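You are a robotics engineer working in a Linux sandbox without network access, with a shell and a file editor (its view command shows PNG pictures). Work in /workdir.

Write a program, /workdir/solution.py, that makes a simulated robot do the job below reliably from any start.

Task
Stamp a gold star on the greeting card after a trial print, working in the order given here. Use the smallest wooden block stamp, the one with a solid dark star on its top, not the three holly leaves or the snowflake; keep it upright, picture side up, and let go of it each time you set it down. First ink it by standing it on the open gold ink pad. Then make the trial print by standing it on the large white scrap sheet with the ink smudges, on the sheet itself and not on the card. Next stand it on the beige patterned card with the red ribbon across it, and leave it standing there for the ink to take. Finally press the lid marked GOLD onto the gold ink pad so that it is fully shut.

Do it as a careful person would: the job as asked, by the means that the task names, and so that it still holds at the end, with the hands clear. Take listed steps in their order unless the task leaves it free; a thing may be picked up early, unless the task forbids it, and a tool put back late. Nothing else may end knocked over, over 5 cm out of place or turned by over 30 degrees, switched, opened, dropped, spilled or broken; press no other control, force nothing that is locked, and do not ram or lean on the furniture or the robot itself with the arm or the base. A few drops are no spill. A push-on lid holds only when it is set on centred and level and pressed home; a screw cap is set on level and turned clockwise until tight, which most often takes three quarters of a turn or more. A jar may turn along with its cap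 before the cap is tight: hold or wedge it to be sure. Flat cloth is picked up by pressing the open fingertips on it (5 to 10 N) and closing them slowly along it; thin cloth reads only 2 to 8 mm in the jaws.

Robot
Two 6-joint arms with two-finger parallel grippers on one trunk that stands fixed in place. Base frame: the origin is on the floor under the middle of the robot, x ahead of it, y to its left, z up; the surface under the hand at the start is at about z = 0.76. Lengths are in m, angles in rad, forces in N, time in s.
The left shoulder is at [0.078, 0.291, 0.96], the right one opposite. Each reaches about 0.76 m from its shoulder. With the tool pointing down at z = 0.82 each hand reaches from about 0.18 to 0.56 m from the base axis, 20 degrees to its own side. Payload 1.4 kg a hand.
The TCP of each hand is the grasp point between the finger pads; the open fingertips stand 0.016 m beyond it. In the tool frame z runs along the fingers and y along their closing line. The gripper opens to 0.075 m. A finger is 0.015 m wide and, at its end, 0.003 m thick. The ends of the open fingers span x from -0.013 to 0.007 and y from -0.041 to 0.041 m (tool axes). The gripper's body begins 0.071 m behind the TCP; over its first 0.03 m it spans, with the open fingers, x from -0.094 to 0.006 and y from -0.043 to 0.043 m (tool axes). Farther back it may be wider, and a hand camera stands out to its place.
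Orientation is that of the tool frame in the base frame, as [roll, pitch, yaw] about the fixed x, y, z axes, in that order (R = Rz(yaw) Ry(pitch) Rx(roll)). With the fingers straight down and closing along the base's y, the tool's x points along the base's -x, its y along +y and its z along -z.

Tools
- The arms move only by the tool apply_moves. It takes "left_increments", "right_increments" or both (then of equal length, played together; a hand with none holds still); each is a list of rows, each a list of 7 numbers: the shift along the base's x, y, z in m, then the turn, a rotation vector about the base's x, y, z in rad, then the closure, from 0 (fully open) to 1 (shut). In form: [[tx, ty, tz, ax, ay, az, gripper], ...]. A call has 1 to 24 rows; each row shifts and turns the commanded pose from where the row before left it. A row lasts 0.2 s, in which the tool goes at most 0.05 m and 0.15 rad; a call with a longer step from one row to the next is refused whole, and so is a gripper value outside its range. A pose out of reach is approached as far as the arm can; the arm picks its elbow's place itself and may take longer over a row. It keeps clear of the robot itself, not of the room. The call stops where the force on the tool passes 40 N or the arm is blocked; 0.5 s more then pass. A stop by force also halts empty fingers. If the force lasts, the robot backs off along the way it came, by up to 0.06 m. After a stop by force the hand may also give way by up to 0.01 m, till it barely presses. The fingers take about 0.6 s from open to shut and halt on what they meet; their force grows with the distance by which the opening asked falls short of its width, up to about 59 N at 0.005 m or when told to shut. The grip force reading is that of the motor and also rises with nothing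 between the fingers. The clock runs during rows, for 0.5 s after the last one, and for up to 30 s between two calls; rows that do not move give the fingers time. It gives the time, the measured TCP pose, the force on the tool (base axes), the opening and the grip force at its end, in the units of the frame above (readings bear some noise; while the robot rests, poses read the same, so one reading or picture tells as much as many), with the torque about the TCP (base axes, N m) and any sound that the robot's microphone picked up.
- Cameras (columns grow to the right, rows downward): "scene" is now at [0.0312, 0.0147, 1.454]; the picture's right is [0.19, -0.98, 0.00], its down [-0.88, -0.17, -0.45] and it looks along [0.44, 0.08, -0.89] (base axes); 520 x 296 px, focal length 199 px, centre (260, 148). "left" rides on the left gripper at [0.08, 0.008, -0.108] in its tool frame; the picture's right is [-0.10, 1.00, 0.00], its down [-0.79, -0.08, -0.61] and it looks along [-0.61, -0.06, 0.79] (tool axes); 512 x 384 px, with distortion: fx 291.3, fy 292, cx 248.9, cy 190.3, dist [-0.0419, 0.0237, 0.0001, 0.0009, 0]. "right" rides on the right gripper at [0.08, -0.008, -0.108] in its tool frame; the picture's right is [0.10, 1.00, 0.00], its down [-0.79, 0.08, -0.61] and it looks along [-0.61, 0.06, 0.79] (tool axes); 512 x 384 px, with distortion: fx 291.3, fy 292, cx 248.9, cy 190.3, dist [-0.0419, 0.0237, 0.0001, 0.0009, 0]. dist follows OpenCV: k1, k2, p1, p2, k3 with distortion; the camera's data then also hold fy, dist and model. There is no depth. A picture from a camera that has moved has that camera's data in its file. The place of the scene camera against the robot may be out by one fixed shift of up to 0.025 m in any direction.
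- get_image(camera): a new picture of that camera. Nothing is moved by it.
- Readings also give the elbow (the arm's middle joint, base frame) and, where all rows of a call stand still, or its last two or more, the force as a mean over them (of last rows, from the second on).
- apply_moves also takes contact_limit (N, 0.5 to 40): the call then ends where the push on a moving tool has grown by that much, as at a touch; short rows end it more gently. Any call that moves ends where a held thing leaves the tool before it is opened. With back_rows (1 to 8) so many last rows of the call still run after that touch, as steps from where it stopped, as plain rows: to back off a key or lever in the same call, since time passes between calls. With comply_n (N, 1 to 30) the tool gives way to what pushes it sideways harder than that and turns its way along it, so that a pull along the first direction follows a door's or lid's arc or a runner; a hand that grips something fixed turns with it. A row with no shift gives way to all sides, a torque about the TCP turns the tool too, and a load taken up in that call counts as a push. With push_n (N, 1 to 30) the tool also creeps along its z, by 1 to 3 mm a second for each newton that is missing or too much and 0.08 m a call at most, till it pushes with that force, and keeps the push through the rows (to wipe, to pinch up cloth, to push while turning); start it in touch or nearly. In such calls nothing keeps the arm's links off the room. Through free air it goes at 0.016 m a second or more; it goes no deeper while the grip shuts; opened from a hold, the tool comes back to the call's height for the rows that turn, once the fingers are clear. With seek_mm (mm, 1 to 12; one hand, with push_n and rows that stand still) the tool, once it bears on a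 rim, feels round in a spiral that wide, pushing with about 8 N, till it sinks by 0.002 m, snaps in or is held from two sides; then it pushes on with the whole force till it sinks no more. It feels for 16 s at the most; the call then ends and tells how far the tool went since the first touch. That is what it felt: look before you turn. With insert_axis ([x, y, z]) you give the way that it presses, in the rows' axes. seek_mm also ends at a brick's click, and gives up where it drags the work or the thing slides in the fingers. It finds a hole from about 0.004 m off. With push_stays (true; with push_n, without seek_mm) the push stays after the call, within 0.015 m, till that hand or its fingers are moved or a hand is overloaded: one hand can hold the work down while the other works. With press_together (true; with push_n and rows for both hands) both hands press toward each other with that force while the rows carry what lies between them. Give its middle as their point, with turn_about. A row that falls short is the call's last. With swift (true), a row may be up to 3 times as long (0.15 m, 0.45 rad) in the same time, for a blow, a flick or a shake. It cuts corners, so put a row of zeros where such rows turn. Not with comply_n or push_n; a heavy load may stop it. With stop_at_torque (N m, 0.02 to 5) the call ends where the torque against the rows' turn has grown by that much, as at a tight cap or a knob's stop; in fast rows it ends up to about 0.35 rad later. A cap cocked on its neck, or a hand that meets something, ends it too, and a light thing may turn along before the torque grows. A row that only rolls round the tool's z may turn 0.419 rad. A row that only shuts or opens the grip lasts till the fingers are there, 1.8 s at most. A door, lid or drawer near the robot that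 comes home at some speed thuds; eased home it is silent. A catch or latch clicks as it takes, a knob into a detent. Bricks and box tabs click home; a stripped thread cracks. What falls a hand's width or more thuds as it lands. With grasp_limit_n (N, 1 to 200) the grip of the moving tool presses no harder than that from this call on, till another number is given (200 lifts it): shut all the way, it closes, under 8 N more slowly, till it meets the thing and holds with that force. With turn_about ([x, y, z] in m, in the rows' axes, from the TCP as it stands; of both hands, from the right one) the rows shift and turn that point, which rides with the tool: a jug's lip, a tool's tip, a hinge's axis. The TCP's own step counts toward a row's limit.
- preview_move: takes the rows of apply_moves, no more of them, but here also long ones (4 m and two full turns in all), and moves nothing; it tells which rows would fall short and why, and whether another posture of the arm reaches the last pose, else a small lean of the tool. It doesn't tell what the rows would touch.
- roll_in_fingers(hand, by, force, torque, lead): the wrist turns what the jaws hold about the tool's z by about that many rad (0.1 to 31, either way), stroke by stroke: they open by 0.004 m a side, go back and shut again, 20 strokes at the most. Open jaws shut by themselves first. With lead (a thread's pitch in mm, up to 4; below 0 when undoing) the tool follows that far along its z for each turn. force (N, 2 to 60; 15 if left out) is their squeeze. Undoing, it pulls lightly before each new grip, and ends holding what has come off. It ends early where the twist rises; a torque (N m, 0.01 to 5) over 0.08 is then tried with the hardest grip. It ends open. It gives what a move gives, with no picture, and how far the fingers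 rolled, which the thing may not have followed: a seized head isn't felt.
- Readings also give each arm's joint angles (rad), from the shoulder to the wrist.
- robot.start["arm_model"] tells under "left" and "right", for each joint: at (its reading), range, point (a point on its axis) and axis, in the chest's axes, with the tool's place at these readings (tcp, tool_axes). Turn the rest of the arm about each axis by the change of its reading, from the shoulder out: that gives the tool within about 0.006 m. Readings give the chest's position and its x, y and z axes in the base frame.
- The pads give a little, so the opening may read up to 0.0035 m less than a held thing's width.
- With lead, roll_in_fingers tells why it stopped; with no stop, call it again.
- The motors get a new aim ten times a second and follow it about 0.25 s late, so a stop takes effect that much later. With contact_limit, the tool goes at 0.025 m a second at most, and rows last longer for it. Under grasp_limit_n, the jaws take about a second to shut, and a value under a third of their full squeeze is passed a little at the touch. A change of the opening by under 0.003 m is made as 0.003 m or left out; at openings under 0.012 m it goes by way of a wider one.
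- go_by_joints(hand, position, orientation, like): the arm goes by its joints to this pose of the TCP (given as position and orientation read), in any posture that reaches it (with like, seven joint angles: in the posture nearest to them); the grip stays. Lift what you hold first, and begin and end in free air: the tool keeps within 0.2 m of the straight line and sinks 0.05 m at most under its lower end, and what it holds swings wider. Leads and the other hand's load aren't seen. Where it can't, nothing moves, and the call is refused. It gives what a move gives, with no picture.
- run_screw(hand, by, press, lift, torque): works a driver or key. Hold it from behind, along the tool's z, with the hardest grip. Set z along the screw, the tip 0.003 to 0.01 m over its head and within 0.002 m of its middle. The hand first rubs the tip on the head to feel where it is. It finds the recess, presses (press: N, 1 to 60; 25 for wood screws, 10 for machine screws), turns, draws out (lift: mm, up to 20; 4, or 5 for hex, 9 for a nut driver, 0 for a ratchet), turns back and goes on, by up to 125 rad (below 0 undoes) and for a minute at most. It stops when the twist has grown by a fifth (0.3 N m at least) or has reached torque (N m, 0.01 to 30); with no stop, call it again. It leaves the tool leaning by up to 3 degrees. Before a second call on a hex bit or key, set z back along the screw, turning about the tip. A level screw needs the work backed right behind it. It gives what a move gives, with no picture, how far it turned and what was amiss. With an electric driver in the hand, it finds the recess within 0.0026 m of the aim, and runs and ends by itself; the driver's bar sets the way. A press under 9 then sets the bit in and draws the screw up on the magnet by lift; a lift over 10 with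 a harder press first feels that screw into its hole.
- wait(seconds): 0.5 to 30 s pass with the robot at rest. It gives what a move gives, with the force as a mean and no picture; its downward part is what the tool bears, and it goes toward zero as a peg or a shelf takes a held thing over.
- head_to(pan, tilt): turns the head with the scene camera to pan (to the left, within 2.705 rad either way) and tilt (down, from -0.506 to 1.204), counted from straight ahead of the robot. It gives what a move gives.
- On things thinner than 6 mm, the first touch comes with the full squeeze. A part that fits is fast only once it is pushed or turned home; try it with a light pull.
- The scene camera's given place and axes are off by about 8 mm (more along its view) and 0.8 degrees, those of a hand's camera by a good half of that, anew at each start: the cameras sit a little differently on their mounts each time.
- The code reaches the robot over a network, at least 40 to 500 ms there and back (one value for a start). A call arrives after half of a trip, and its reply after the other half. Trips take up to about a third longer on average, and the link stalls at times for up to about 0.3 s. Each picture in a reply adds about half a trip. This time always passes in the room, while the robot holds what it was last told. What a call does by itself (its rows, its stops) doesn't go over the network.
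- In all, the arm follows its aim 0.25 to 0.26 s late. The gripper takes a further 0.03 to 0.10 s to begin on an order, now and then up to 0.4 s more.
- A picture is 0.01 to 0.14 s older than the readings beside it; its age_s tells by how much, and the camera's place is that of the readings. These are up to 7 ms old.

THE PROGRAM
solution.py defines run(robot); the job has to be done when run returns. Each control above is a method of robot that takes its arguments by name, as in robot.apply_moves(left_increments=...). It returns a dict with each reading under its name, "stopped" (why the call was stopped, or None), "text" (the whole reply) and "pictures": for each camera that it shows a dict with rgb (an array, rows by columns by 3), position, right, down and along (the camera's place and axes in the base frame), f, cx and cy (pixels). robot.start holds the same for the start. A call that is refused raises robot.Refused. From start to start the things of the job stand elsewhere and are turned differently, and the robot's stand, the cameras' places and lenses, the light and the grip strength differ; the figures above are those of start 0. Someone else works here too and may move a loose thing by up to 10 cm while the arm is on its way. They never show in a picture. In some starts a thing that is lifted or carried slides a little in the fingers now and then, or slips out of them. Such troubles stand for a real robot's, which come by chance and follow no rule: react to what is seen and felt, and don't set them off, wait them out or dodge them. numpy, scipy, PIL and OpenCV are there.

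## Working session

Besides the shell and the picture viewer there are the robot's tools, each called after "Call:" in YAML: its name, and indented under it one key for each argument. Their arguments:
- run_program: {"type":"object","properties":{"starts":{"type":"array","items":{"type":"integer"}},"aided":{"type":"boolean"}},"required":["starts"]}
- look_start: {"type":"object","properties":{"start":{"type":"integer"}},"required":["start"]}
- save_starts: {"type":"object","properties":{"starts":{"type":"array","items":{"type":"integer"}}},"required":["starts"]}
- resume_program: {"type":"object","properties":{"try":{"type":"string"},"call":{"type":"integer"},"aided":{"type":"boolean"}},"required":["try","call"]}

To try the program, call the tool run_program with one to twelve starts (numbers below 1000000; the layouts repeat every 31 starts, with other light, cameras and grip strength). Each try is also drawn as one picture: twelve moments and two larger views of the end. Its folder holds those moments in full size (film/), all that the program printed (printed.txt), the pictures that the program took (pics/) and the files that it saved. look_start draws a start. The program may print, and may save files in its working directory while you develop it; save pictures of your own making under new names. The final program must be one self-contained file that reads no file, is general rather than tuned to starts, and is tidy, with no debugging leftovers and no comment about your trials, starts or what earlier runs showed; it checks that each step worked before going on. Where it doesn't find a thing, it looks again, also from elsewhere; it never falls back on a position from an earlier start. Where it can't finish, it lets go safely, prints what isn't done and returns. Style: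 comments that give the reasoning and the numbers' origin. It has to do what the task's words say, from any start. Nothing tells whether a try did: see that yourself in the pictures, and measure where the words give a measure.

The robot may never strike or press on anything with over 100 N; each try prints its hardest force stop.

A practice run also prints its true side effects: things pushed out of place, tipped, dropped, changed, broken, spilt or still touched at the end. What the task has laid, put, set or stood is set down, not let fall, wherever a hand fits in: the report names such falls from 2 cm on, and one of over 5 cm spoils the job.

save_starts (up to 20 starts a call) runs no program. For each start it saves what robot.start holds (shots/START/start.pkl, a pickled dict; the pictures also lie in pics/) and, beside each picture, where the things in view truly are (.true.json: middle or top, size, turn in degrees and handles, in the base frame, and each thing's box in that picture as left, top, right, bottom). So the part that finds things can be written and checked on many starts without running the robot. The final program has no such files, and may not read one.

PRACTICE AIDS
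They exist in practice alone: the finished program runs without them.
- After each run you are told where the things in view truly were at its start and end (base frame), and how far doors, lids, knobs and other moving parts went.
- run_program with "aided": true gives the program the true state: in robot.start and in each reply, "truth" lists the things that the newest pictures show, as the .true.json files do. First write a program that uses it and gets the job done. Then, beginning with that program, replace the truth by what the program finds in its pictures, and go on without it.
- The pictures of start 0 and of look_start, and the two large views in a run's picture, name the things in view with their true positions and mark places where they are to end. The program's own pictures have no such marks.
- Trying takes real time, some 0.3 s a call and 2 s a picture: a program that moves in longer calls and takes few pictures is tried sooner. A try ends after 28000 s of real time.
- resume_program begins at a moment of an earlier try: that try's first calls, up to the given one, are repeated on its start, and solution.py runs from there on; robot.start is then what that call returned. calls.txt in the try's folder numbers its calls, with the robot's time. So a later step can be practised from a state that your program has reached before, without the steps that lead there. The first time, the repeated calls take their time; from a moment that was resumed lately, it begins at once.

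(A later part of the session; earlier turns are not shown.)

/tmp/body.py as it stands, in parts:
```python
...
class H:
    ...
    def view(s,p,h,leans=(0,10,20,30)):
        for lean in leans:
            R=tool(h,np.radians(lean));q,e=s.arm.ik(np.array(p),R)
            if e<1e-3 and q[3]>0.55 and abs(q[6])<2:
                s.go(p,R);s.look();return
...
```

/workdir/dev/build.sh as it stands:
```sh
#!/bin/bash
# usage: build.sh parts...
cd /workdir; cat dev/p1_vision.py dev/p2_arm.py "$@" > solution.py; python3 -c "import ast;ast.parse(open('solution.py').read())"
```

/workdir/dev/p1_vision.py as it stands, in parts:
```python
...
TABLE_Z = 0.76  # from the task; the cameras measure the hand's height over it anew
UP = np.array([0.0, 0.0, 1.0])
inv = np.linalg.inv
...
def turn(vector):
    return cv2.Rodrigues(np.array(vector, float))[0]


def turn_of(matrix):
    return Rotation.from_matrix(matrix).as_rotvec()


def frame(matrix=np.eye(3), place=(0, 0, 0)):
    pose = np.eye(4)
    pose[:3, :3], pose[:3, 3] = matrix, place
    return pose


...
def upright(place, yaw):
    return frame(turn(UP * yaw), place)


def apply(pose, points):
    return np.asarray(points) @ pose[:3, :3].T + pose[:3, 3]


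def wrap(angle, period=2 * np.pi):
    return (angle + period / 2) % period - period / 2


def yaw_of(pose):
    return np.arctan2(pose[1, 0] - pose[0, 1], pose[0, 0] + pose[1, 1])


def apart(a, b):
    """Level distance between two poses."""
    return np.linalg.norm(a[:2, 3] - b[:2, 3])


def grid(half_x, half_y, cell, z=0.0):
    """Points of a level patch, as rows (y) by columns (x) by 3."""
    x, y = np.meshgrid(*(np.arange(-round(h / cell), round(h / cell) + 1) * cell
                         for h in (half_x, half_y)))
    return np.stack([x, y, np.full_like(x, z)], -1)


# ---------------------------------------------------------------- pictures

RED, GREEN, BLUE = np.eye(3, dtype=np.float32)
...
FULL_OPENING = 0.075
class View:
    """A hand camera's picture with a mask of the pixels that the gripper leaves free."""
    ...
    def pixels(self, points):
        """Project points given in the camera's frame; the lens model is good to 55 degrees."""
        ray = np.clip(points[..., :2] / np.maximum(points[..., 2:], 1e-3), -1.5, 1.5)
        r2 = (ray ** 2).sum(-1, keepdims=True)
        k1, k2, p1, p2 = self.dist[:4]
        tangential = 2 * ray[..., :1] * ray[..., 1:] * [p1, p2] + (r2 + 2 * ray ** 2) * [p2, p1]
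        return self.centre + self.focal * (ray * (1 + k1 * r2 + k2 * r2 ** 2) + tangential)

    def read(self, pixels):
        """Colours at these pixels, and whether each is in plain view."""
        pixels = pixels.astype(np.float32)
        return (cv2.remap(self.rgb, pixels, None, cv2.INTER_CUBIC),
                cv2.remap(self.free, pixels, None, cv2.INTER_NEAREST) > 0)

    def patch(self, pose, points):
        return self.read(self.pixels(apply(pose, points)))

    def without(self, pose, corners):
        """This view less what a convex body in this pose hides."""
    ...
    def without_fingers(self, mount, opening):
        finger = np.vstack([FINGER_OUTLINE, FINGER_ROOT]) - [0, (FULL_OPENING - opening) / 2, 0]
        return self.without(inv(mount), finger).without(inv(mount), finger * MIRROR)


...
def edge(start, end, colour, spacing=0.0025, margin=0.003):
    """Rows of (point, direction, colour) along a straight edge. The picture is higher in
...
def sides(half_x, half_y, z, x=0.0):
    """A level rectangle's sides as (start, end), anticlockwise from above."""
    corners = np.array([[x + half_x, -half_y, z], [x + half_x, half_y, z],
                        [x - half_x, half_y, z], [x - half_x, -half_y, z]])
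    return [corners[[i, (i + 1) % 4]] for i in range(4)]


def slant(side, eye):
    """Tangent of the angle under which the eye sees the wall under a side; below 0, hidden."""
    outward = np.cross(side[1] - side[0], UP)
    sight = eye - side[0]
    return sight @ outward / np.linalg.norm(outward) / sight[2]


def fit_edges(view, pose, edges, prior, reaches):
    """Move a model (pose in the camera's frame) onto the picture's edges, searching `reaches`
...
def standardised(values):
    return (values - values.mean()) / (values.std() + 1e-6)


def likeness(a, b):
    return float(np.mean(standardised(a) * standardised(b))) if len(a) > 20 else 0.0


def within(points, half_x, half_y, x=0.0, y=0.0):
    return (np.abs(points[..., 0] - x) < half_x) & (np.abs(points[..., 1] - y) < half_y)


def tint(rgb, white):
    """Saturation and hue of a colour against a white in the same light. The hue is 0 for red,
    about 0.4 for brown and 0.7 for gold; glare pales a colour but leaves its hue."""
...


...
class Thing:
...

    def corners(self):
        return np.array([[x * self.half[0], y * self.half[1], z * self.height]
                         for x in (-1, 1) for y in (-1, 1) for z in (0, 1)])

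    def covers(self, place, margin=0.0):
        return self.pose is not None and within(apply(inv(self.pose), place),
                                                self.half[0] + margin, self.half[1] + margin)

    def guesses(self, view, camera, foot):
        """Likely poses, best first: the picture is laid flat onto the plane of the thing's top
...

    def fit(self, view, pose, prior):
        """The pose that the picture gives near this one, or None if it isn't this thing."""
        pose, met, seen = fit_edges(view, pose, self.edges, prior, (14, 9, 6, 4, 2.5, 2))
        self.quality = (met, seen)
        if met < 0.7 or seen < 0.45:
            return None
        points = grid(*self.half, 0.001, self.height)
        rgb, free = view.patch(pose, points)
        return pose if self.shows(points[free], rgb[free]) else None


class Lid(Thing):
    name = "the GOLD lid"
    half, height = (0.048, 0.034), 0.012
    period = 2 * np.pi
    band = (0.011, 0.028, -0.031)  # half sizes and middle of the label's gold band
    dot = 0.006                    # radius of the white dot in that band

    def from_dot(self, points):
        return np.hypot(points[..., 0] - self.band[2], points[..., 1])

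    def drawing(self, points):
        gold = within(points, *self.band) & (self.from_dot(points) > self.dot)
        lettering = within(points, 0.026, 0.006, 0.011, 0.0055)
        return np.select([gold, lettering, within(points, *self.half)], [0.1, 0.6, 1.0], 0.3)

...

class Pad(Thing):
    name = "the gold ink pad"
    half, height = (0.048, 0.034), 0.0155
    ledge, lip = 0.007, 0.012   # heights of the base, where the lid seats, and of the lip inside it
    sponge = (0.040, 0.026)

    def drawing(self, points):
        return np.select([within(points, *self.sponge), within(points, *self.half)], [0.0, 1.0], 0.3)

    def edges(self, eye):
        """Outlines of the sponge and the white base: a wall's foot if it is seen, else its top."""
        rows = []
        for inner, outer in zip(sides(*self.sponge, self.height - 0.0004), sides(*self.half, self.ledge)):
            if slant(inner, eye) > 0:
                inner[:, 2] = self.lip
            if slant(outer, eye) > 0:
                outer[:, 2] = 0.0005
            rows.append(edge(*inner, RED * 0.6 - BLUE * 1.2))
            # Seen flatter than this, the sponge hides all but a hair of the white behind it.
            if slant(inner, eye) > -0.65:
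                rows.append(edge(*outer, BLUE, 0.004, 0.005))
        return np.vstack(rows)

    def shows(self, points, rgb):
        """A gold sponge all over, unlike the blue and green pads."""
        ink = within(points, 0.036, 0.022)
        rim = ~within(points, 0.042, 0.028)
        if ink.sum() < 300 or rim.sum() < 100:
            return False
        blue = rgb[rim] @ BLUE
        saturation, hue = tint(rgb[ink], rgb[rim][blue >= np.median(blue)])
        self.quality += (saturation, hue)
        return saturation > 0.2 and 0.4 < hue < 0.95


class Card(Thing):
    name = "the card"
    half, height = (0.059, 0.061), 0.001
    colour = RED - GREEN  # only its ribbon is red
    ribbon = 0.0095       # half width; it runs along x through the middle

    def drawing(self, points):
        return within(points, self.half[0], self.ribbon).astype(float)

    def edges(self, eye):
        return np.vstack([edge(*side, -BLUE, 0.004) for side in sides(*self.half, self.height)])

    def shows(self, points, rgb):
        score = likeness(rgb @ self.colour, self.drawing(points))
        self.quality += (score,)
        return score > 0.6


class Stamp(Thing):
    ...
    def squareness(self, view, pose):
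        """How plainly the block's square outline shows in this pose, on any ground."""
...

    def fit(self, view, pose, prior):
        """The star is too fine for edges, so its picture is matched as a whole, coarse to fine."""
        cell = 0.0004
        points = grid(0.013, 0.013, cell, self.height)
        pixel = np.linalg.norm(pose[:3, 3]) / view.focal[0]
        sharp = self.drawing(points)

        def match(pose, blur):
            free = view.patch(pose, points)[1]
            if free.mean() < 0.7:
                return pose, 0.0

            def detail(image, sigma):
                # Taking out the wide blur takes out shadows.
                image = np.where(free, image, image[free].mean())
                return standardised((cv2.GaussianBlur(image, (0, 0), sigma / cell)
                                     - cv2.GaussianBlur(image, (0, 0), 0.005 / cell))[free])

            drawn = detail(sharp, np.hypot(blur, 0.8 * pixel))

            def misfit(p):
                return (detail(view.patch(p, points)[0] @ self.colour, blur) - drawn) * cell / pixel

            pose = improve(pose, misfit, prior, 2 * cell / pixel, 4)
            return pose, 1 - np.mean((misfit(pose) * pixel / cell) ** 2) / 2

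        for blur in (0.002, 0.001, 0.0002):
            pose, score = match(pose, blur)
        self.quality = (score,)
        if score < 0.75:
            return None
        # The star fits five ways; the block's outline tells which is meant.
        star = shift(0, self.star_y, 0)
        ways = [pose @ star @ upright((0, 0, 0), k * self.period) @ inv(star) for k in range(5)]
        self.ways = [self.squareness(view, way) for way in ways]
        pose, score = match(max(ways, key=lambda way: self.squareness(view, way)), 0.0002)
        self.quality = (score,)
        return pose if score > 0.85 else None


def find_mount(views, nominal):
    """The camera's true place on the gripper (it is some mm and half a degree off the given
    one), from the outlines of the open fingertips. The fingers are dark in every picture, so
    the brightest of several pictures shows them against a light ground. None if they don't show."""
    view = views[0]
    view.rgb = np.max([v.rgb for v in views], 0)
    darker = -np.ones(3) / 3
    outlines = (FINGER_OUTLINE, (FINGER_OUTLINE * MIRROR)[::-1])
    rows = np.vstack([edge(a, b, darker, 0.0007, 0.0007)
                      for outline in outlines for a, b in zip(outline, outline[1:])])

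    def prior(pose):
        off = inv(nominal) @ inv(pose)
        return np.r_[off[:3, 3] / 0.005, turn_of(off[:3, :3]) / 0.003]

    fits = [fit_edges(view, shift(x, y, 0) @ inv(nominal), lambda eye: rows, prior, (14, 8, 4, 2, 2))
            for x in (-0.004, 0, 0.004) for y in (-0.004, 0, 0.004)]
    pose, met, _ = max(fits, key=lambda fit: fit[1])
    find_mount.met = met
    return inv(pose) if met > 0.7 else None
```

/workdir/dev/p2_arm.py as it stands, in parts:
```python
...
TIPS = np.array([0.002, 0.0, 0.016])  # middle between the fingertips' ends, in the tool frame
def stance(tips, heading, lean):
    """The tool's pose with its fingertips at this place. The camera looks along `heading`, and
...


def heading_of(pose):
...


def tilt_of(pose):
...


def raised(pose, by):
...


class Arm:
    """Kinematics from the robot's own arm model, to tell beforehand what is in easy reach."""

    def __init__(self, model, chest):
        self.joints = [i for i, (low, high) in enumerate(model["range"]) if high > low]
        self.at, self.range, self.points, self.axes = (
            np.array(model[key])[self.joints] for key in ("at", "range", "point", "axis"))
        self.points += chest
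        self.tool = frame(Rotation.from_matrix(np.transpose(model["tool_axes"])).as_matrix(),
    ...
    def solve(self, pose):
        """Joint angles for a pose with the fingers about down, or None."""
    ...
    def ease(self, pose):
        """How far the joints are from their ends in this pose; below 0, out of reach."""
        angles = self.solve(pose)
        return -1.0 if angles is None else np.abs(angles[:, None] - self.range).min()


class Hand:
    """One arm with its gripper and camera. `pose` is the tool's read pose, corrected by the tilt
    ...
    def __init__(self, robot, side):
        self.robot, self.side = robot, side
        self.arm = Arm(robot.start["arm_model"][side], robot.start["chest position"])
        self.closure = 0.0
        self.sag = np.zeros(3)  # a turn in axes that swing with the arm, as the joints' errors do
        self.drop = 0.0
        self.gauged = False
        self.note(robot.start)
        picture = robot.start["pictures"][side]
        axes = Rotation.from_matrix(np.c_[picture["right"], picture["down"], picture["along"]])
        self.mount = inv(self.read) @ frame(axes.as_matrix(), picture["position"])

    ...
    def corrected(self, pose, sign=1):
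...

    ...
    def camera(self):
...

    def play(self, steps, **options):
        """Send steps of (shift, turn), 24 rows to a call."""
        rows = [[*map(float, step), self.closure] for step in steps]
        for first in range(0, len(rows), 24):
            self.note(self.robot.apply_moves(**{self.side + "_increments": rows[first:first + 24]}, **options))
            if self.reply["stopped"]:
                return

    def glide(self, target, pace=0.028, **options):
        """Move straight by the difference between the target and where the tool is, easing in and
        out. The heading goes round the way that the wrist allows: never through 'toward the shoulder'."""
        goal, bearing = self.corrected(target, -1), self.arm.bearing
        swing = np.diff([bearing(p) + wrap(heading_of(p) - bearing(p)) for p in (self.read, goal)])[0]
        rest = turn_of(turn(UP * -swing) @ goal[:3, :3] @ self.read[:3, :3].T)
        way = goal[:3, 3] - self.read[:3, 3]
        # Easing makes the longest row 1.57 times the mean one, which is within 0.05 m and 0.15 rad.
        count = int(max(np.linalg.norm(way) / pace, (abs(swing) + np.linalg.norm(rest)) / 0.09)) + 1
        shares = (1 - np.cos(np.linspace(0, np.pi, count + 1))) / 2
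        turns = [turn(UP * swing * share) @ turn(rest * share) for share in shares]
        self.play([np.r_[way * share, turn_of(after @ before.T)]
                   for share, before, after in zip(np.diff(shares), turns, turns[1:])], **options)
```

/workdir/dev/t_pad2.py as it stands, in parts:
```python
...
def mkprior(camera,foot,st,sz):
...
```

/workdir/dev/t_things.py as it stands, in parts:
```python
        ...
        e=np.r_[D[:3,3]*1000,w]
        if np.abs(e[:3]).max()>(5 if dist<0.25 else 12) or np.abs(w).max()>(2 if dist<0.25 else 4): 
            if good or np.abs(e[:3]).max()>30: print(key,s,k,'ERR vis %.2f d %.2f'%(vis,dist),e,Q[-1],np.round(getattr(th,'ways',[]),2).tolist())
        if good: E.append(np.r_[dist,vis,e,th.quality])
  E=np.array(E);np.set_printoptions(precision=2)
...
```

View /workdir/view/a.png

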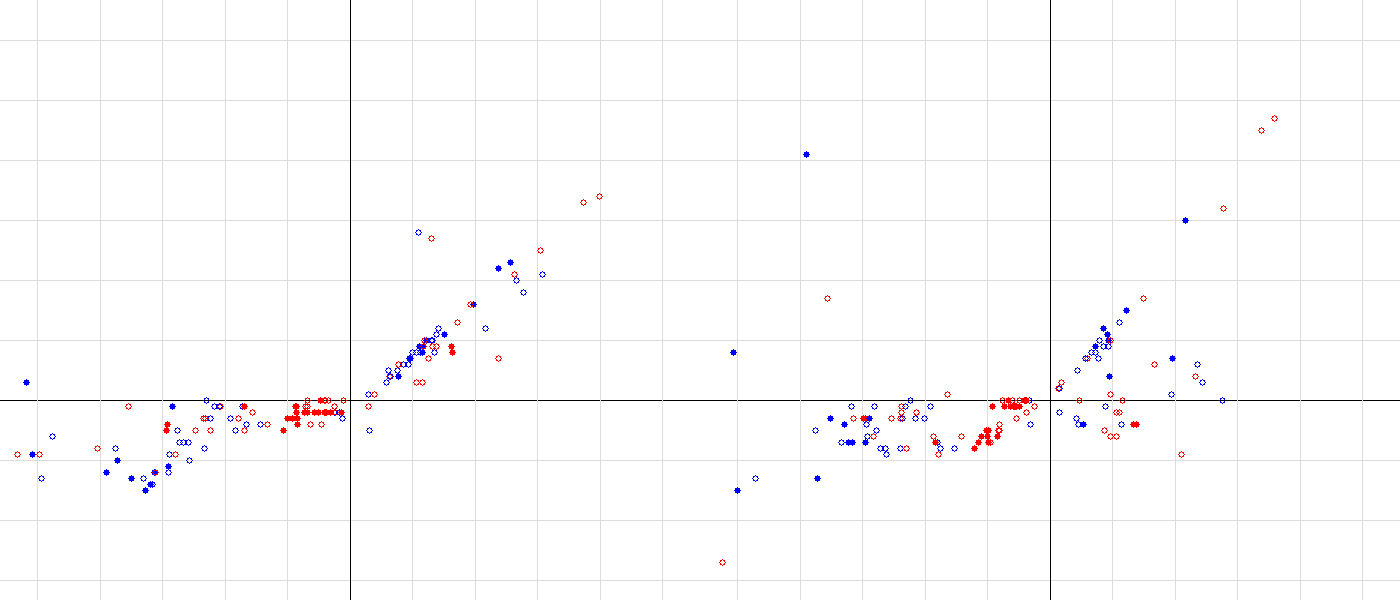

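```bash
cd /workdir && python3 - <<'E'
s=open('dev/p1_vision.py').read()
a=s.index('class Pad(Thing):');b=s.index('class Card(Thing):')
s=s[:a]+'''class Pad(Thing):
    name = "the gold ink pad"
    half, height = (0.048, 0.034), 0.0155
    ledge, lip = 0.007, 0.012   # heights of the base, where the lid seats, and of the lip inside it
    sponge = (0.040, 0.026)
    colour = 0.8 * RED - 1.2 * BLUE  # high on gold, low on the white base in light or shade
    rim = 0.002

    def drawing(self, points):
        return within(points, *self.sponge).astype(float)

    def edges(self, eye):
        """Outlines of the sponge and the white base: a wall's foot if it is seen, else its top.
        All corners are rounded by about a millimetre, which moves the outlines in."""
        rows = []
        for inner, outer in zip(sides(*self.sponge, self.height - 0.001), sides(*self.half, self.ledge - 0.001)):
            if slant(inner, eye) > 0:
                inner[:, 2] = self.lip + 0.0003
            if slant(outer, eye) > 0:
                outer[:, 2] = 0.0017
            rows.append(edge(*inner, self.colour))
            # Seen flatter than this, the sponge hides all but a hair of the white behind it.
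            if slant(inner, eye) > -0.65:
                rows.append(edge(*outer, -self.colour, 0.004, 0.005))
        return np.vstack(rows)

    def shows(self, points, rgb):
        """An even gold sponge, unlike the blue and green pads, inside a paler rim."""
        ink = within(points, 0.037, 0.023)
        rim = ~within(points, 0.042, 0.028)
        if ink.sum() < 300 or rim.sum() < 100:
            return False
        redness = np.log((rgb @ RED + 5) / (rgb @ BLUE + 5).clip(1))
        saturation, hue = tint(rgb[ink], rgb[rim][redness[rim] <= np.median(redness[rim])])
        score = likeness(redness[ink | rim], ink[ink | rim].astype(float))
        self.quality += (saturation, hue, score)
        return saturation > 0.2 and 0.4 < hue < 0.95 and score > 0.7


'''+s[b:]
s=s.replace('''        points = grid(0.013, 0.013, cell, self.height)
''','''        points = grid(0.013, 0.013, cell, self.height) + [0, self.star_y, 0]
''')
s=s.replace('''            free = view.patch(pose, points)[1]
            if free.mean() < 0.7:''','''            free = view.patch(pose, points)[1] & disc
            if free.sum() < 0.7 * disc.sum():''')
s=s.replace('''        sharp = self.drawing(points)
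''','''        sharp = self.drawing(points)
        disc = np.hypot(points[..., 0], points[..., 1] - self.star_y) < 0.0115  # clear of the label's edge
''')
s=s.replace('''                image = np.where(free, image, image[free].mean())
                return standardised((cv2.GaussianBlur(image, (0, 0), sigma / cell)
                                     - cv2.GaussianBlur(image, (0, 0), 0.005 / cell))[free])
''','''                wide = cv2.GaussianBlur(image * free, (0, 0), 0.005 / cell)[free] / coverage
                return standardised(cv2.GaussianBlur(image, (0, 0), sigma / cell)[free] - wide)
''')
s=s.replace('''
            def detail(image, sigma):''','''            coverage = cv2.GaussianBlur(free.astype(float), (0, 0), 0.005 / cell)[free]

            def detail(image, sigma):''')
s=s.replace('''        self.ways = [self.squareness(view, way) for way in ways]
''','''        self.ways = [float(self.squareness(view, way)) for way in ways]
        self.ways2 = [float(self.squareness2(view, way)) for way in ways]
''')
s=s.replace('''    def fit(self, view, pose, prior):
        """The star is''','''    def squareness2(self, view, pose):
        rows = self.edges(None)
        outward = np.cross(rows[:, 3:6], UP)
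        rgb, free = view.patch(pose, rows[:, None, :3] + outward[:, None] * [[-0.0037], [-0.0013]])
        paper, wood = np.log(np.maximum(rgb[free.all(1)] @ BLUE, 1) + 10).T
        return np.mean(np.minimum(paper - wood, 0.15))

    def fit(self, view, pose, prior):
        """The star is''')
open('dev/p1_vision.py','w').write(s)
s=open('dev/t_things.py').read()
s=s.replace("np.round(getattr(th,'ways',[]),2).tolist())","np.round(getattr(th,'ways',[]),2).tolist(),np.round(getattr(th,'ways2',[]),2).tolist())")
s=s.replace("        if good: E.append","        if key=='stamp': W.append([dist]+[(lambda w:w[-1]-w[-2])(sorted(w)) for w in(th.ways,th.ways2)]+[np.argmax(th.ways)==np.argmax(th.ways2)])\n        if good: E.append").replace("E=[];","E=[];W=[];")
s+="  if W: print('margins',np.percentile(np.array(W,float),[0,5,20,50],axis=0))\n"
s=s.replace("np.abs(w).max()>(2 if dist<0.25 else 4)","np.abs(w).max()>(4 if dist<0.25 else 6)")
open('dev/t_things.py','w').write(s)
E
(timeout 500 python3 dev/t_things.py pad 1,2,4,15,19,8 > /tmp/pad.txt &  timeout 500 python3 dev/t_things.py stamp 1,2,4,15,19,8 > /tmp/stamp.txt; wait); cut -c1-200 /tmp/pad.txt /tmp/stamp.txt
```

```text
pad 1 3 ERR vis 1.00 d 0.39 [  7.7  -7.4 -12.1  -1.4  -1.    0.3] [0.89, 1.0, 0.47, 0.6, 0.88] [] []
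pad 2 5 ERR vis 0.75 d 0.28 [  6.  -13.7 -16.1  -5.7   6.8  -3.2] [0.9, 0.83, 0.62, 0.65, 0.88] [] []
pad 2 10 ERR vis 0.59 d 0.23 [ 0.2 -3.2  0.2 -7.3  0.6 -0.1] [0.85, 0.53, 0.61, 0.65, 0.95] [] []
pad 15 4 MISS vis 0.90 d 0.25 [[0.66, 0.95], [0.49, 0.88], [0.46, 1.0], [0.19, 1.0]]
pad 15 6 MISS vis 0.80 d 0.23 [[0.4, 0.67], [0.69, 1.0], [0.56, 0.51], [0.25, 0.67]]
pad 8 7 ERR vis 0.90 d 0.21 [13.  -0.1 -1.  -0.6  0.3  0.2] [0.7, 0.92, 0.66, 0.64, 0.78] [] []
pad near 22 median [ 0.18 -0.15 -0.13 -0.68 -0.11 -0.07] mad [0.35 0.07 0.5  0.49 0.62 0.38] q  [[0.7, 0.83, 1.0], [0.53, 0.65, 1.0], [0.49, 0.55, 0.66], [0.61, 0.63, 0.66], [0.78, 0.9, 0.95]]
pad far 26 median [ 1.68 -0.95 -2.37 -0.79 -0.06 -0.14] mad [1.62 1.62 2.24 1.24 1.07 0.39] q  [[0.81, 0.83, 1.0], [0.59, 0.66, 1.0], [0.36, 0.49, 0.63], [0.56, 0.61, 0.71], [0.82, 0.89, 0.96]]
s/pic 1.0965742631392046
stamp 4 7 ERR vis 1.00 d 0.23 [ 5.3  1.8  9.1  2.4 -1.8 -0.8] [0.98] [0.43, 0.67, 0.39, 0.3, 0.32] [0.09, 0.14, 0.08, 0.06, 0.05]
stamp 15 4 ERR vis 1.00 d 0.21 [-2.  -2.8 -2.4 -8.5 -0.9  3.2] [0.93] [0.34, 0.36, 0.42, 0.51, 0.41] [0.02, 0.04, 0.06, 0.1, 0.05]
stamp near 11 median [ 0.32 -0.53 -1.13 -1.33 -1.19  0.2 ] mad [1.76 0.87 1.38 2.14 1.31 1.08] q  [[0.93, 0.93, 0.99]]
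stamp far 10 median [-0.49  0.83  2.33 -0.9  -0.7  -0.15] mad [1.93 2.83 4.15 2.27 0.92 0.34] q  [[0.97, 0.98, 0.99]]
s/pic 1.2090943184765903
margins [[0.18 0.09 0.02 1.  ]
 [0.18 0.1  0.03 1.  ]
 [0.21 0.12 0.03 1.  ]
 [0.24 0.17 0.04 1.  ]]
```

```bash
cd /workdir && python3 - <<'E'
s=open('dev/p1_vision.py').read()
a=s.index('    def squareness2');b=s.index('    def fit(self, view, pose, prior):\n        """The star is')
s=s[:a]+s[b:]
s=s.replace('''        self.ways2 = [float(self.squareness2(view, way)) for way in ways]
''','')
open('dev/p1_vision.py','w').write(s)
E
cat > dev/t_pad4.py <<'E'
import sys; sys.path.insert(0,'dev')
from t_pad2 import *
ims=[]
for s,k,v,cam,Tt,vis in D:
    if (s,k) not in[(15,4),(15,6),(8,7)]: continue
    th=Pad();im=cv2.resize(np.clip(v.rgb[:230,100:400,::-1],0,255).astype(np.uint8),None,fx=2,fy=2)
    for g,col in zip(th.guesses(v,cam,.76),[(0,0,255),(0,255,0),(255,0,0),(255,255,0)]):
        print(s,k,(inv(Tt)@inv(cam)@g)[:3,3]*1000,np.degrees(yaw_of(inv(Tt)@inv(cam)@g)),np.degrees(turn_of((inv(Tt)@inv(cam)@g)[:3,:3]))[:2])
        p,met,seen=fit_edges(v,inv(cam)@g,th.edges,mkprior(cam,.76,.07,.015),(14,9,6,4,2.5,2))
        for q in v.pixels(apply(p,th.edges(inv(p)[:3,3])[:,:3])): cv2.circle(im,tuple(np.round((q-[100,0])*2).astype(int).tolist()),1,col,-1)
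    ims.append(im)
cv2.imwrite('view/a.png',np.hstack(ims))
E
python3 dev/t_pad4.py
```

```text
8 7 [ 0.49 -0.72  0.55] -0.3407006067039991 [-1.8   1.98]
8 7 [198.71  59.96  -8.21] 35.659299393296 [-1.12  2.48]
8 7 [ 151.21 -221.6     2.24] -0.3407006067039991 [-1.8   1.98]
8 7 [ 29.34 159.01  -5.44] -0.3407006067039991 [-1.8   1.98]
15 4 [ 23.36  35.38 -26.98] 86.64344332148748 [3.9  6.57]
15 4 [-17.94  29.32 -21.91] 95.64344332148748 [4.5  6.38]
15 4 [-80.79  39.24 -14.72] 95.64344332148748 [4.5  6.38]
15 4 [ 97.42 153.14 -38.89] 5.643443321487489 [-1.18  6.83]
```

View /workdir/view/a.png

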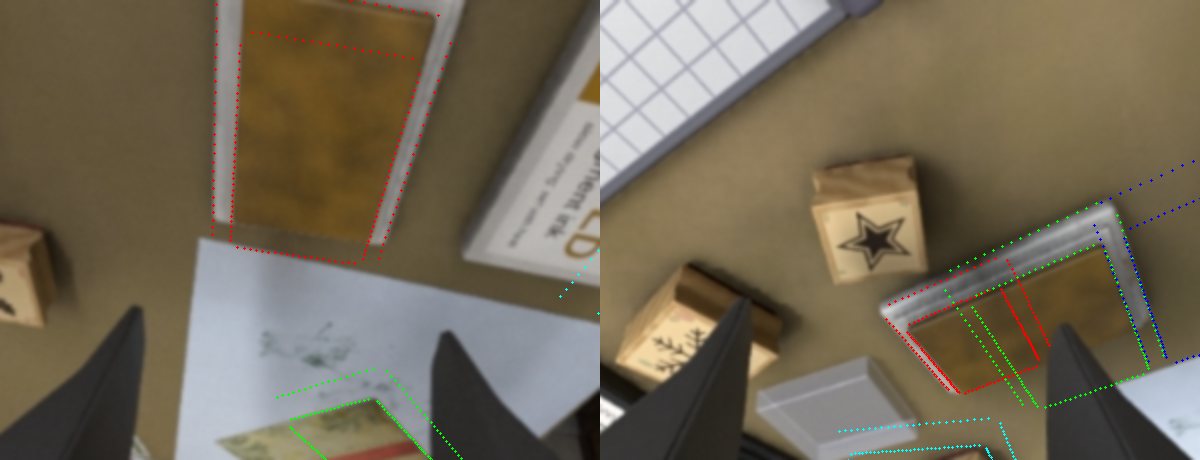

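```bash
cd /workdir && python3 - <<'E'
s=open('dev/p1_vision.py').read()
a=s.index('''    def fit(self, view, pose, prior):
        """The pose that the picture gives''');b=s.index('class Lid(Thing):')
s=s[:a]+'''    def fit(self, view, pose, prior, least_seen):
        """The pose that the picture gives near this one, or None if it isn't this thing. A narrow
        search comes first, since a wide one may catch on a neighbour's edge."""
        for reaches in ((5, 3, 2, 2), (14, 9, 6, 4, 2.5, 2)):
            fitted, met, seen = fit_edges(view, pose, self.edges, prior, reaches)
            self.quality = (met, seen)
            if met > 0.78 and seen > least_seen:
                points = grid(*self.half, 0.001, self.height)
                rgb, free = view.patch(fitted, points)
                if self.shows(points[free], rgb[free]):
                    return fitted
        return None


'''+s[b:]
s=s.replace('''    def fit(self, view, pose, prior):
        """The star is''','''    def fit(self, view, pose, prior, least_seen):
        """The star is''')
s=s.replace('''    def corners(self):
''','''    def share_in(self, view, pose):
        return view.patch(pose, grid(*self.half, 0.004, self.height))[1].mean()

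    def corners(self):
''')
s=s.replace('''        return self.pose is not None and within(apply(inv(self.pose), place),
                                                self.half[0] + margin, self.half[1] + margin)''','''        if self.pose is None:
            return np.zeros(np.shape(place)[:-1], bool)
        return within(apply(inv(self.pose), place), self.half[0] + margin, self.half[1] + margin)''')
s=s.replace('''    period = 2 * np.pi
    band =''','''    period = 2 * np.pi
    # Taken across its 68 mm (the 96 don't fit), with the fingertips down on the table.
    grip_period, grip_height, grip_opening = np.pi, 0.002, FULL_OPENING
    band =''')
s=s.replace('''    colour = RED
    star_y''','''    colour = RED
    # Taken by the upper half, clear of the ink; 8 mm of room a side keeps off its neighbours.
    grip_period, grip_height, grip_opening = np.pi / 2, 0.009, 0.048
    star_y''')
s=s.replace('''def find_mount(views, nominal):''','''class Blank(Thing):
    """A place on the scrap sheet with room for the stamp. It is told by colour, not by a shape."""
    name = "a free place on the scrap sheet"
    half, height = (0.03, 0.03), 0.0
    cell = 0.002

    def survey(self, view, camera, middle, others):
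        """For the table round `middle`: its points, the room from each to anything that is seen
        not to be paper, and the share of its surroundings that is seen to be paper."""
        points = grid(0.22, 0.22, self.cell) + [*middle[:2], TABLE_Z]
        rgb, free = view.patch(inv(camera), points)
        taken = np.any([thing.covers(points, 0.003) for thing in others], 0)
        # Blue over red is about 1.1 on the sheet, smudges too, and under 0.8 on table and card.
        paper = free & ~taken & (rgb @ BLUE > np.maximum(0.87 * (rgb @ RED), 50))
        room = cv2.distanceTransform((paper | ~free & ~taken).astype(np.uint8), cv2.DIST_L2, 5)
        size = 2 * round(self.half[0] / self.cell) + 1
        return points, room * self.cell, cv2.blur(paper.astype(np.float32), (size, size))


def find_mount(views, nominal):''')
open('dev/p1_vision.py','w').write(s)

s=open('dev/p2_arm.py').read()
s=s.replace('''        """How far the joints are from their ends in this pose; below 0, out of reach."""
        angles = self.solve(pose)
        return -1.0 if angles is None else np.abs(angles[:, None] - self.range).min()
''','''        """1 where all joints are well off their ends, 0 at an end, -1 out of reach. A nearly
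        straight elbow moves the tool poorly, so it needs more margin than the others."""
        angles = self.solve(pose)
        if angles is None:
            return -1.0
        margins = np.abs(angles[:, None] - self.range).min(1) / [0.15, 0.15, 0.8, 0.1, 0.15, 0.3]
        return min(1.0, margins.min())
''')
s=s.replace('''        self.gauged = False
''','''        self.gauged = False
        self.parked = False
        self.load = self.hold = None  # the thing in the fingers and its pose in the tool frame
''')
s=s.replace('''    def play(self, steps''','''    def view(self):
        picture = self.robot.get_image(camera=self.side)["pictures"][self.side]
        return View(picture).without_fingers(self.mount, self.opening)

    def gauge(self, pose):
        """Correct tilt and height by a thing that lies on the table (its pose in the camera's frame)."""
        off = np.cross((self.camera @ pose)[:3, 2], UP)
        self.sag = self.sag + turn(UP * -self.arm.bearing(self.read)) @ off
        self.drop += (self.camera @ pose)[2, 3] - TABLE_Z
        self.gauged = True

    def expecting(self, foot, tilt_doubt=0.015, height_doubt=0.004):
        """A prior for fits: the thing stands upright with its foot at this height. Between two
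        looks the gauge goes off by under a degree; the raw readings are off by up to six."""
        if not self.gauged:
            tilt_doubt, height_doubt = max(tilt_doubt, 0.07), 0.015
        up, over = self.camera[2, :3], self.camera[2, 3] - foot
        return lambda pose: np.r_[(pose[:3, 2] - up) / tilt_doubt, (over + up @ pose[:3, 3]) / height_doubt]

    def play(self, steps''')
s=s.replace('''            if self.reply["stopped"]:
                return
''','''            if self.reply["stopped"]:
                raise Trouble(f"the {self.side} arm was stopped: {self.reply['stopped']}")

    def open(self, opening):
        self.load = None
        self.closure = 1 - opening / FULL_OPENING
        self.play([np.zeros(6)] * 2)

    def shut(self, force):
        self.closure = 1.0
        self.play([np.zeros(6)] * 3, grasp_limit_n=force)

    def press(self, force, rows, **options):
        """Creep straight down until the tool pushes with this force."""
        self.play([np.zeros(6)] * rows, push_n=force, insert_axis=[0, 0, -1], **options)
''')
s=s.replace('''class Arm:''','''class Trouble(Exception):
    """A step didn't go as it should; it is begun anew from a fresh look."""


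class Arm:''')
s+='''
    def rise(self, height):
        """Lift straight up till the fingertips are at least this high over the table."""
        for _ in range(3):
            short = TABLE_Z + height - apply(self.pose, TIPS)[2]
            if short < 0.006:
                return
            self.glide(raised(self.pose, short), 0.012)

    def park(self):
        """Up and back before the shoulder, clear of the table's things and of the other arm."""
        if not self.parked:
            self.rise(0.08 if self.gauged else 0.21)
            self.glide(stance(self.arm.points[0] * [1, 1, 0] + [0.2, 0, TABLE_Z + 0.21], 0, 0))
            self.parked = True

    def over(self, place, height, swing=0.0):
        """A pose in reach from which the camera has this place in the clear part of its picture."""
        bearing = self.arm.bearing(frame(place=place))
        ahead = turn(UP * bearing)[:, 0]
        for back, lean in itertools.product(np.arange(0, 0.3, 0.02), (0.0, 0.2, 0.35)):
            pose = stance([*(place - back * ahead)[:2], TABLE_Z + height], bearing + swing, lean)
            if self.arm.ease(pose) > 0.5:
                return pose
        return None
'''
open('dev/p2_arm.py','w').write(s)
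E
cat > dev/p3_job.py <<'E'


# ---------------------------------------------------------------- the job

CARRY = 0.038      # height of a carried thing's foot: 14 mm over the other stamps, and no higher
LEANS = (0.0, 0.15, 0.3, 0.42, 0.52, -0.15, -0.3)
ATTEMPTS = 6


class Job:
    def __init__(self, robot):
        self.robot = robot
        self.hands = self.right, self.left = Hand(robot, "right"), Hand(robot, "left")
        self.hand = self.right  # the one at work; the other is parked
        self.stamp, self.pad, self.lid, self.card, self.blank = Stamp(), Pad(), Lid(), Card(), Blank()
        self.on_table = [self.lid, self.pad, self.card]  # these can gauge a hand

    # ------------------------------------------------------------ looking

    def ground(self, place):
        """Height of what a stamp at this place stands on."""
        return TABLE_Z + max([0.0] + [thing.height for thing in self.on_table if thing.covers(place)])

    def look(self, *wanted):
        """Take a picture and bring all that it shows up to date; wanted things that aren't where
        they were are searched for in it. True if all of these were found."""
        hand = self.hand
        view = hand.view()
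        if hand.load:
            self.check_load(view)
            view = view.without(inv(hand.mount) @ hand.hold, hand.load.corners())
        beside = view
        if self.stamp.pose is not None and hand.load is not self.stamp:
            beside = view.without(inv(hand.camera) @ self.stamp.pose, self.stamp.corners())
        # The nearest thing gauges the hand best, and the rest are then fitted with that gauge.
        flat = sorted((self.lid, self.pad, self.card),
                      key=lambda thing: 1.0 if thing.pose is None else apart(thing.pose, hand.pose))
        found = []
        for thing in flat + [self.stamp]:
            if thing is not hand.load and self.sight(view if thing is self.stamp else beside, thing,
                                                     thing in wanted, may_gauge=not found):
                found.append(thing)
        if self.blank in wanted and self.sight_blank(beside):
            found.append(self.blank)
        return all(thing in found for thing in wanted)

    def sight(self, view, thing, search, may_gauge):
        hand = self.hand
        guesses = []
        if thing.pose is not None and thing.share_in(view, inv(hand.camera) @ thing.pose) > (0.15 if search else 0.6):
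            guesses = [(thing.pose, 0.25 if search else 0.6)]
        if search:
            guesses = itertools.chain(guesses, ((guess, 0.55) for guess in thing.guesses(view, hand.camera, TABLE_Z)))
        for guess, least_seen in guesses:
            if thing is self.stamp:
                prior = hand.expecting(self.ground(guess[:3, 3]), 0.008, 0.002)
            elif thing in self.on_table:
                prior = hand.expecting(TABLE_Z)
            else:
                prior = hand.expecting(guess[2, 3], 0.1, 0.01)
            pose = thing.fit(view, inv(hand.camera) @ guess, prior, least_seen)
            # From farther than 0.45 m a pixel is too coarse to tell the things apart.
            if pose is None or np.linalg.norm(pose[:3, 3]) > 0.45:
                continue
            if may_gauge and thing in self.on_table and thing.share_in(view, pose) > 0.6:
                hand.gauge(pose)
            thing.pose = hand.camera @ pose
            return True
        return False

    def sight_blank(self, view):
        """Keep the place for the trial print if it is still good, else choose one that both arms reach best."""
        blank, others = self.blank, (self.lid, self.pad, self.card)
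        if blank.pose is not None:
            points, room, shown = blank.survey(view, self.hand.camera, blank.pose[:3, 3], others)
            cost = np.linalg.norm(points - blank.pose[:3, 3], axis=2)
            # The stamp's corners stand 23 mm from its middle.
            good = (room > 0.034) & (shown > 0.25) & (cost < 0.025)
        if (blank.pose is None or not good.any()) and self.card.pose is not None:
            points, room, shown = blank.survey(view, self.hand.camera, self.card.pose[:3, 3], others)
            cost = np.max([np.linalg.norm(points - hand.arm.points[0], axis=2) for hand in self.hands], 0)
            good = (room > 0.04) & (shown > 0.9)
        elif blank.pose is None:
            return False
        if good.any():
            blank.pose = frame(place=points[good][np.argmin(cost[good])])
        return good.any()

    def check_load(self, view):
        """See how the thing sits in the fingers: it can slide and swing between the pads, but not twist."""
        hand = self.hand

        def prior(pose):
            hold = hand.mount @ pose
            return np.r_[(hold - hand.hold)[:3, 3] / [0.01, 0.002, 0.01],
                         turn_of(hold[:3, :3] @ hand.hold[:3, :3].T) / [0.02, 0.1, 0.02]]

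        pose = hand.load.fit(view, inv(hand.mount) @ hand.hold, prior, 0.4)
        if pose is None:
            raise Trouble(f"{hand.load.name} isn't in the fingers as it was")
        hand.hold = hand.mount @ pose
        hand.load.pose = hand.pose @ hand.hold

    def travel(self, hand, target):
        """Bring an empty hand to a pose over the table, the other one out of its way."""
        if hand is not self.hand:
            self.hand.park()
        self.hand, hand.parked = hand, False
        hand.rise(0.06)
        hand.glide(target)

    def vantages(self, hand, thing):
        """Where to look from: over the thing's last place, then all over the table with both hands."""
        known = self.card if thing is self.blank and thing.pose is None else thing
        if known.pose is not None:
            place = known.pose[:3, 3] - (known is not thing) * np.array([0.05, 0.05, 0])
            for height, swing in ((0.11, 0.0), (0.18, 0.0), (0.15, 0.9), (0.15, -0.9)):
                yield hand, hand.over(place, height, swing)
        for swing in (0.0, 0.8):
            for x, y in ((0.34, -0.12), (0.46, -0.14), (0.36, 0.08), (0.48, 0.0), (0.32, -0.25), (0.46, -0.25)):
                yield self.right, self.right.over(np.array([x, y, TABLE_Z]), 0.19, swing)
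            for x, y in ((0.34, 0.18), (0.46, 0.16), (0.36, -0.04), (0.48, 0.04)):
                yield self.left, self.left.over(np.array([x, y, TABLE_Z]), 0.19, -swing)

    def find(self, thing, hand):
        for hand, pose in self.vantages(hand, thing):
            if pose is not None:
                self.travel(hand, pose)
                unknown = [other for other in (*self.on_table, self.stamp) if other.pose is None]
                if unknown:
                    self.look(*unknown)
                if self.look(thing):
                    return
        raise Lost(f"{thing.name} was not found")

    # ------------------------------------------------------------ carrying

    def grip_pose(self, pose, thing, heading, lean):
        """The tool's pose on a thing in this pose, square to it and near this heading."""
        heading += wrap(yaw_of(pose) - heading, thing.grip_period)
        return stance(apply(pose, [0, 0, thing.grip_height]), heading, lean)

    def seat(self, thing, place, yaw):
        """The thing's pose when set down; only the lid has to be square to its place."""
        if thing is self.lid and place is self.pad:
            yaw += wrap(yaw_of(place.pose) - yaw, np.pi)
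            return upright([*place.pose[:2, 3], place.pose[2, 3] + place.ledge], yaw)
        return upright(apply(place.pose, [0, 0, place.height]), yaw)

    def plan(self, thing, place):
        """The hand, the lean and the two headings with which it takes and sets the thing with most ease."""
        plans = []
        for hand, lean in itertools.product(self.hands, LEANS):
            def best(poses):
                return max((min(hand.arm.ease(pose), hand.arm.ease(raised(pose, 0.05)))
                            - 0.1 * abs(wrap(heading_of(pose) - hand.arm.bearing(pose))), heading_of(pose))
                           for pose in poses)

            taking = best(self.grip_pose(thing.pose, thing, heading, lean)
                          for heading in yaw_of(thing.pose) + np.arange(0, 6.2, thing.grip_period))
            if taking[0] > 0:
                seats = [self.seat(thing, place, hand.arm.bearing(place.pose) + swing)
                         for swing in ((-1.6, 1.6) if thing is self.lid else (0.0,))]
                setting = best(self.grip_pose(seat, thing, yaw_of(seat), lean) for seat in seats)
                merit = min(taking[0], setting[0]) - 0.5 * abs(lean) + 0.1 * (hand is self.hand)
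                if setting[0] > 0:
                    plans.append((merit, hand, lean, taking[1], setting[1]))
        if not plans:
            raise Trouble(f"no hand reaches both {thing.name} and {place.name}")
        return max(plans, key=lambda plan: plan[0])[1:]

    def close_in(self, thing, aim, height, tolerance):
        """Glide to `height` over the tool pose that `aim` gives, looking at the thing after each
        move, until it is that near: the joints' friction leaves each move a millimetre or two off."""
        hand = self.hand
        for _ in range(12):
            target = raised(aim(), height)
            if hand.arm.ease(hand.corrected(target, -1)) < 0.05:
                raise Trouble(f"{thing.name} is out of reach for this grip")
            hand.glide(target, 0.012)
            if not self.look(thing):
                raise Trouble(f"{thing.name} is no longer where it was")
            target = raised(aim(), height)
            off = apply(target, TIPS) - apply(hand.pose, TIPS)
            twist = np.linalg.norm(turn_of(target[:3, :3] @ hand.pose[:3, :3].T))
            if np.hypot(*off[:2]) < tolerance and abs(off[2]) < 0.005 and twist < 0.015 + 5 * tolerance:
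                return
            if np.hypot(*off[:2]) > 0.015 and tolerance < 0.005:
                raise Trouble(f"{thing.name} has been moved")
        raise Trouble(f"the hand didn't settle over {thing.name}")

    def take(self, thing, hand, heading, lean):
        def aim():
            return self.grip_pose(thing.pose, thing, heading, lean)

        self.travel(hand, raised(aim(), 0.06))
        hand.open(thing.grip_opening)
        self.close_in(thing, aim, 0.05, 0.008)
        self.close_in(thing, aim, 0.024, 0.002)
        self.close_in(thing, aim, 0.0, 0.003)
        hand.shut(25)
        hand.load, hand.hold = thing, inv(aim()) @ thing.pose
        if abs(hand.opening + 0.001 - 2 * thing.half[1]) > 0.004:
            hand.load = None
            raise Trouble(f"the fingers missed {thing.name}")
        self.look()
        hand.glide(raised(hand.pose, TABLE_Z + CARRY - thing.pose[2, 3]), 0.008)
        self.look()

    def put(self, place, heading):
        hand = self.hand
        thing = hand.load
        yaw = heading + yaw_of(thing.pose) - heading_of(hand.pose)

        def aim():
            return self.seat(thing, place, yaw) @ inv(hand.hold)

        self.close_in(place, aim, CARRY - place.height, 0.008)
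        self.close_in(place, aim, 0.012, 0.004)
        hand.glide(aim(), 0.004)
        hand.press(4, 5)
        hand.open(thing.grip_opening)
        thing.pose = hand.pose @ hand.hold
        hand.rise(0.08)

    def carry(self, thing, place):
        hand = self.hand
        for _ in range(3):
            self.find(place, hand)
            self.find(thing, hand)
            hand, lean, taking, setting = self.plan(thing, place)
            if hand is self.hand:
                break
        self.take(thing, hand, taking, lean)
        self.put(place, setting)

    def prepare(self):
        for hand in self.hands:
            first = View(self.robot.start["pictures"][hand.side])
            hand.park()
            mount = find_mount([hand.view(), first][::-1], hand.mount)
            hand.mount = hand.mount if mount is None else mount


class Lost(Exception):
    pass
E
cat > dev/dbg.py <<'E'


# ======== dev only
np.set_printoptions(precision=1,suppress=True,linewidth=200)
class Spy:
    def __init__(s,robot):
        s.r=robot;s.start=robot.start;s.Refused=robot.Refused;s.n=0;s.truth={};s.log=[];s.upd(robot.start)
    def upd(s,r):
        for t in r.get('truth',[]) or []: s.truth[t['name']]=t
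    def __getattr__(s,k):
        f=getattr(s.r,k)
        def g(**kw):
            r=f(**kw);s.n+=1;s.upd(r)
            if k!='get_image':
                extra=[l for l in r['text'].split('\n') if not l.startswith(('t:','left_','right_','chest','head','right joints','left joints'))]
                opts={a:b for a,b in kw.items() if 'increments' not in a}
                side='left' if 'left_increments' in kw else 'right'
                if extra or opts or VERB: LOG('   #%d t=%.1f'%(s.n,r['t']),opts,np.array(r[side+'_position'])*1000,r[side+'_ft_force'],r[side+'_width'],extra)
            return r
        return g
VERB=False
_f=open('log.txt','w')
def LOG(*a):
    print(*a,file=_f);_f.flush()
def P(p): return None if p is None else '[%.1f %.1f %.1f y%.1f t%.1f]'%(*(p[:3,3]*1000-[0,0,760]),np.degrees(yaw_of(p)),np.degrees(tilt_of(p)))
def _wrap(cls,name,fmt):
    f=getattr(cls,name)
    def g(self,*a,**k):
        try: r=f(self,*a,**k)
        except Exception as e:
            if name in('look',): LOG('  ',name,'RAISES',e)
            raise
        m=fmt(self,r,*a,**k)
        if m: LOG(m)
        return r
    setattr(cls,name,g)
def _look(j,r,*w):
    h=j.hand;tp=apply(h.pose,TIPS)*1000-[0,0,760]
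    return ' #%d %s tips %s h%.0f sag %s d%.1f %s %s %s'%(j.robot.n,h.side[0],tp,np.degrees(heading_of(h.pose)),np.degrees(h.sag[:2]),h.drop*1000,'OK' if r else 'MISS',
        ' '.join('%s %s q%s'%(type(t).__name__,P(t.pose),np.round(getattr(t,'quality',()),2).tolist()) for t in w),
        'load %s hold %s q%s'%(P(h.load.pose),h.hold[:3,3]*1000,np.round(h.load.quality,2).tolist()) if h.load else '')
_wrap(Job,'look',_look)
_wrap(Job,'plan',lambda j,r,t,p:'PLAN %s -> %s: %s lean %.2f take %.0f set %.0f'%(t.name,p.name,r[0].side,r[1],np.degrees(r[2]),np.degrees(r[3])))
_wrap(Job,'close_in',lambda j,r,t,a,h,tol:'  closed in %.3f off %s'%(h,(apply(raised(a(),h),TIPS)-apply(j.hand.pose,TIPS))*1000))
E
cat > dev/x1.py <<'E'
def run(robot):
    robot=Spy(robot);job=Job(robot);job.prepare()
    try:
        job.carry(job.stamp,job.pad);job.look(job.stamp,job.pad);LOG('TRUE',robot.truth.get('star stamp'))
        job.find(job.card,job.right)
        job.carry(job.stamp,job.blank);job.look(job.stamp,job.blank);LOG('TRUE',robot.truth.get('star stamp'))
        job.carry(job.stamp,job.card);job.look(job.stamp,job.card);LOG('TRUE',robot.truth.get('star stamp'))
        job.carry(job.lid,job.pad)
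    except (Trouble,Lost) as e: LOG('TROUBLE',e);print(e)
E
dev/build.sh dev/p3_job.py dev/dbg.py dev/x1.py
```

```text
(no output)
```

Call:
run_program:
  starts: [0]
  aided: true

```text
start 0: the program ran to its end; ended at 51 s after 33 calls; force stops 0; side effects: star stamp is still touched; picture: runs/008_start0/film.png
truly, at the start (base frame, m): star stamp middle [0.544, -0.174, 0.772], turned -86.0 degrees; gold ink pad middle [0.462, -0.063, 0.768], turned 97.0 degrees; scrap card sheet middle [0.404, 0.146, 0.76], turned 88.0 degrees; acetate card front middle [0.405, 0.181, 0.761], turned 43.0 degrees; brown ink pad lid middle [0.35, -0.415, 0.773], turned 178.0 degrees; brown ink pad middle [0.35, -0.415, 0.768], turned 178.0 degrees; embossing machine crank middle [0.525, -0.456, 0.906], turned to 0.0 degrees (shut 0.0, open 360.0); embossing machine roller middle [0.525, -0.595, 0.824], turned to 0.0 degrees (shut 0.0, open 360.0); embossing machine middle [0.525, -0.595, 0.849], turned 90.0 degrees; red ink pad lid middle [0.335, -0.32, 0.773], turned 92.0 degrees; red ink pad middle [0.335, -0.32, 0.768], turned 92.0 degrees; navy eraser block middle [0.357, 0.37, 0.77], turned 76.0 degrees; white foam tape roll middle [0.386, 0.381, 0.782], turned 77.0 degrees; gold ink pad lid middle [0.37, -0.07, 0.766], turned 90.0 degrees; gold border sticker middle [0.547, 0.184, 0.761], turned 108.0 degrees; grey sanding block middle [0.469, 0.37, 0.78], turned 78.0 degrees
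truly, at the end (base frame, m): star stamp middle [0.467, -0.066, 0.804], turned -59.0 degrees; gold ink pad middle [0.462, -0.063, 0.768], turned 97.0 degrees; scrap card sheet middle [0.404, 0.146, 0.76], turned 88.0 degrees; acetate card front middle [0.405, 0.181, 0.761], turned 43.0 degrees; gold ink pad lid middle [0.37, -0.07, 0.766], turned 90.0 degrees; square stamp block middle [0.61, -0.065, 0.766], turned 81.0 degrees; holly stamp middle [0.59, 0.03, 0.772], turned 90.0 degrees; snowflake stamp middle [0.615, -0.15, 0.772], turned 102.0 degrees; green ink pad middle [0.695, -0.045, 0.768], turned 96.0 degrees; navy eraser block middle [0.357, 0.37, 0.77], turned 76.0 degrees; stamping platform lid middle [0.57, -0.29, 0.78], turned to -0.2 degrees (shut 0.0, open 115.0); stamping platform middle [0.57, -0.29, 0.772], turned 90.0 degrees; greeting cling stamp middle [0.575, -0.29, 0.775], turned 90.0 degrees; white foam tape roll middle [0.386, 0.381, 0.782], turned 77.0 degrees; green ink pad lid middle [0.71, -0.155, 0.766], turned 86.0 degrees; gold border sticker middle [0.547, 0.184, 0.761], turned 108.0 degrees
truly, parts that move: embossing machine crank turns from 0 (shut) to 360 (open) degrees: 0 at the start, 0 to 0 on the way, 0 at the end; embossing machine roller turns from 0 (shut) to 360 (open) degrees: 0 at the start, 0 to 0 on the way, 0 at the end; stamping platform lid turns from 0 (shut) to 115 (open) degrees: -0.2 at the start, -0.2 to -0.2 on the way, -0.2 at the end
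the star stamp isn't in the fingers as it was
```

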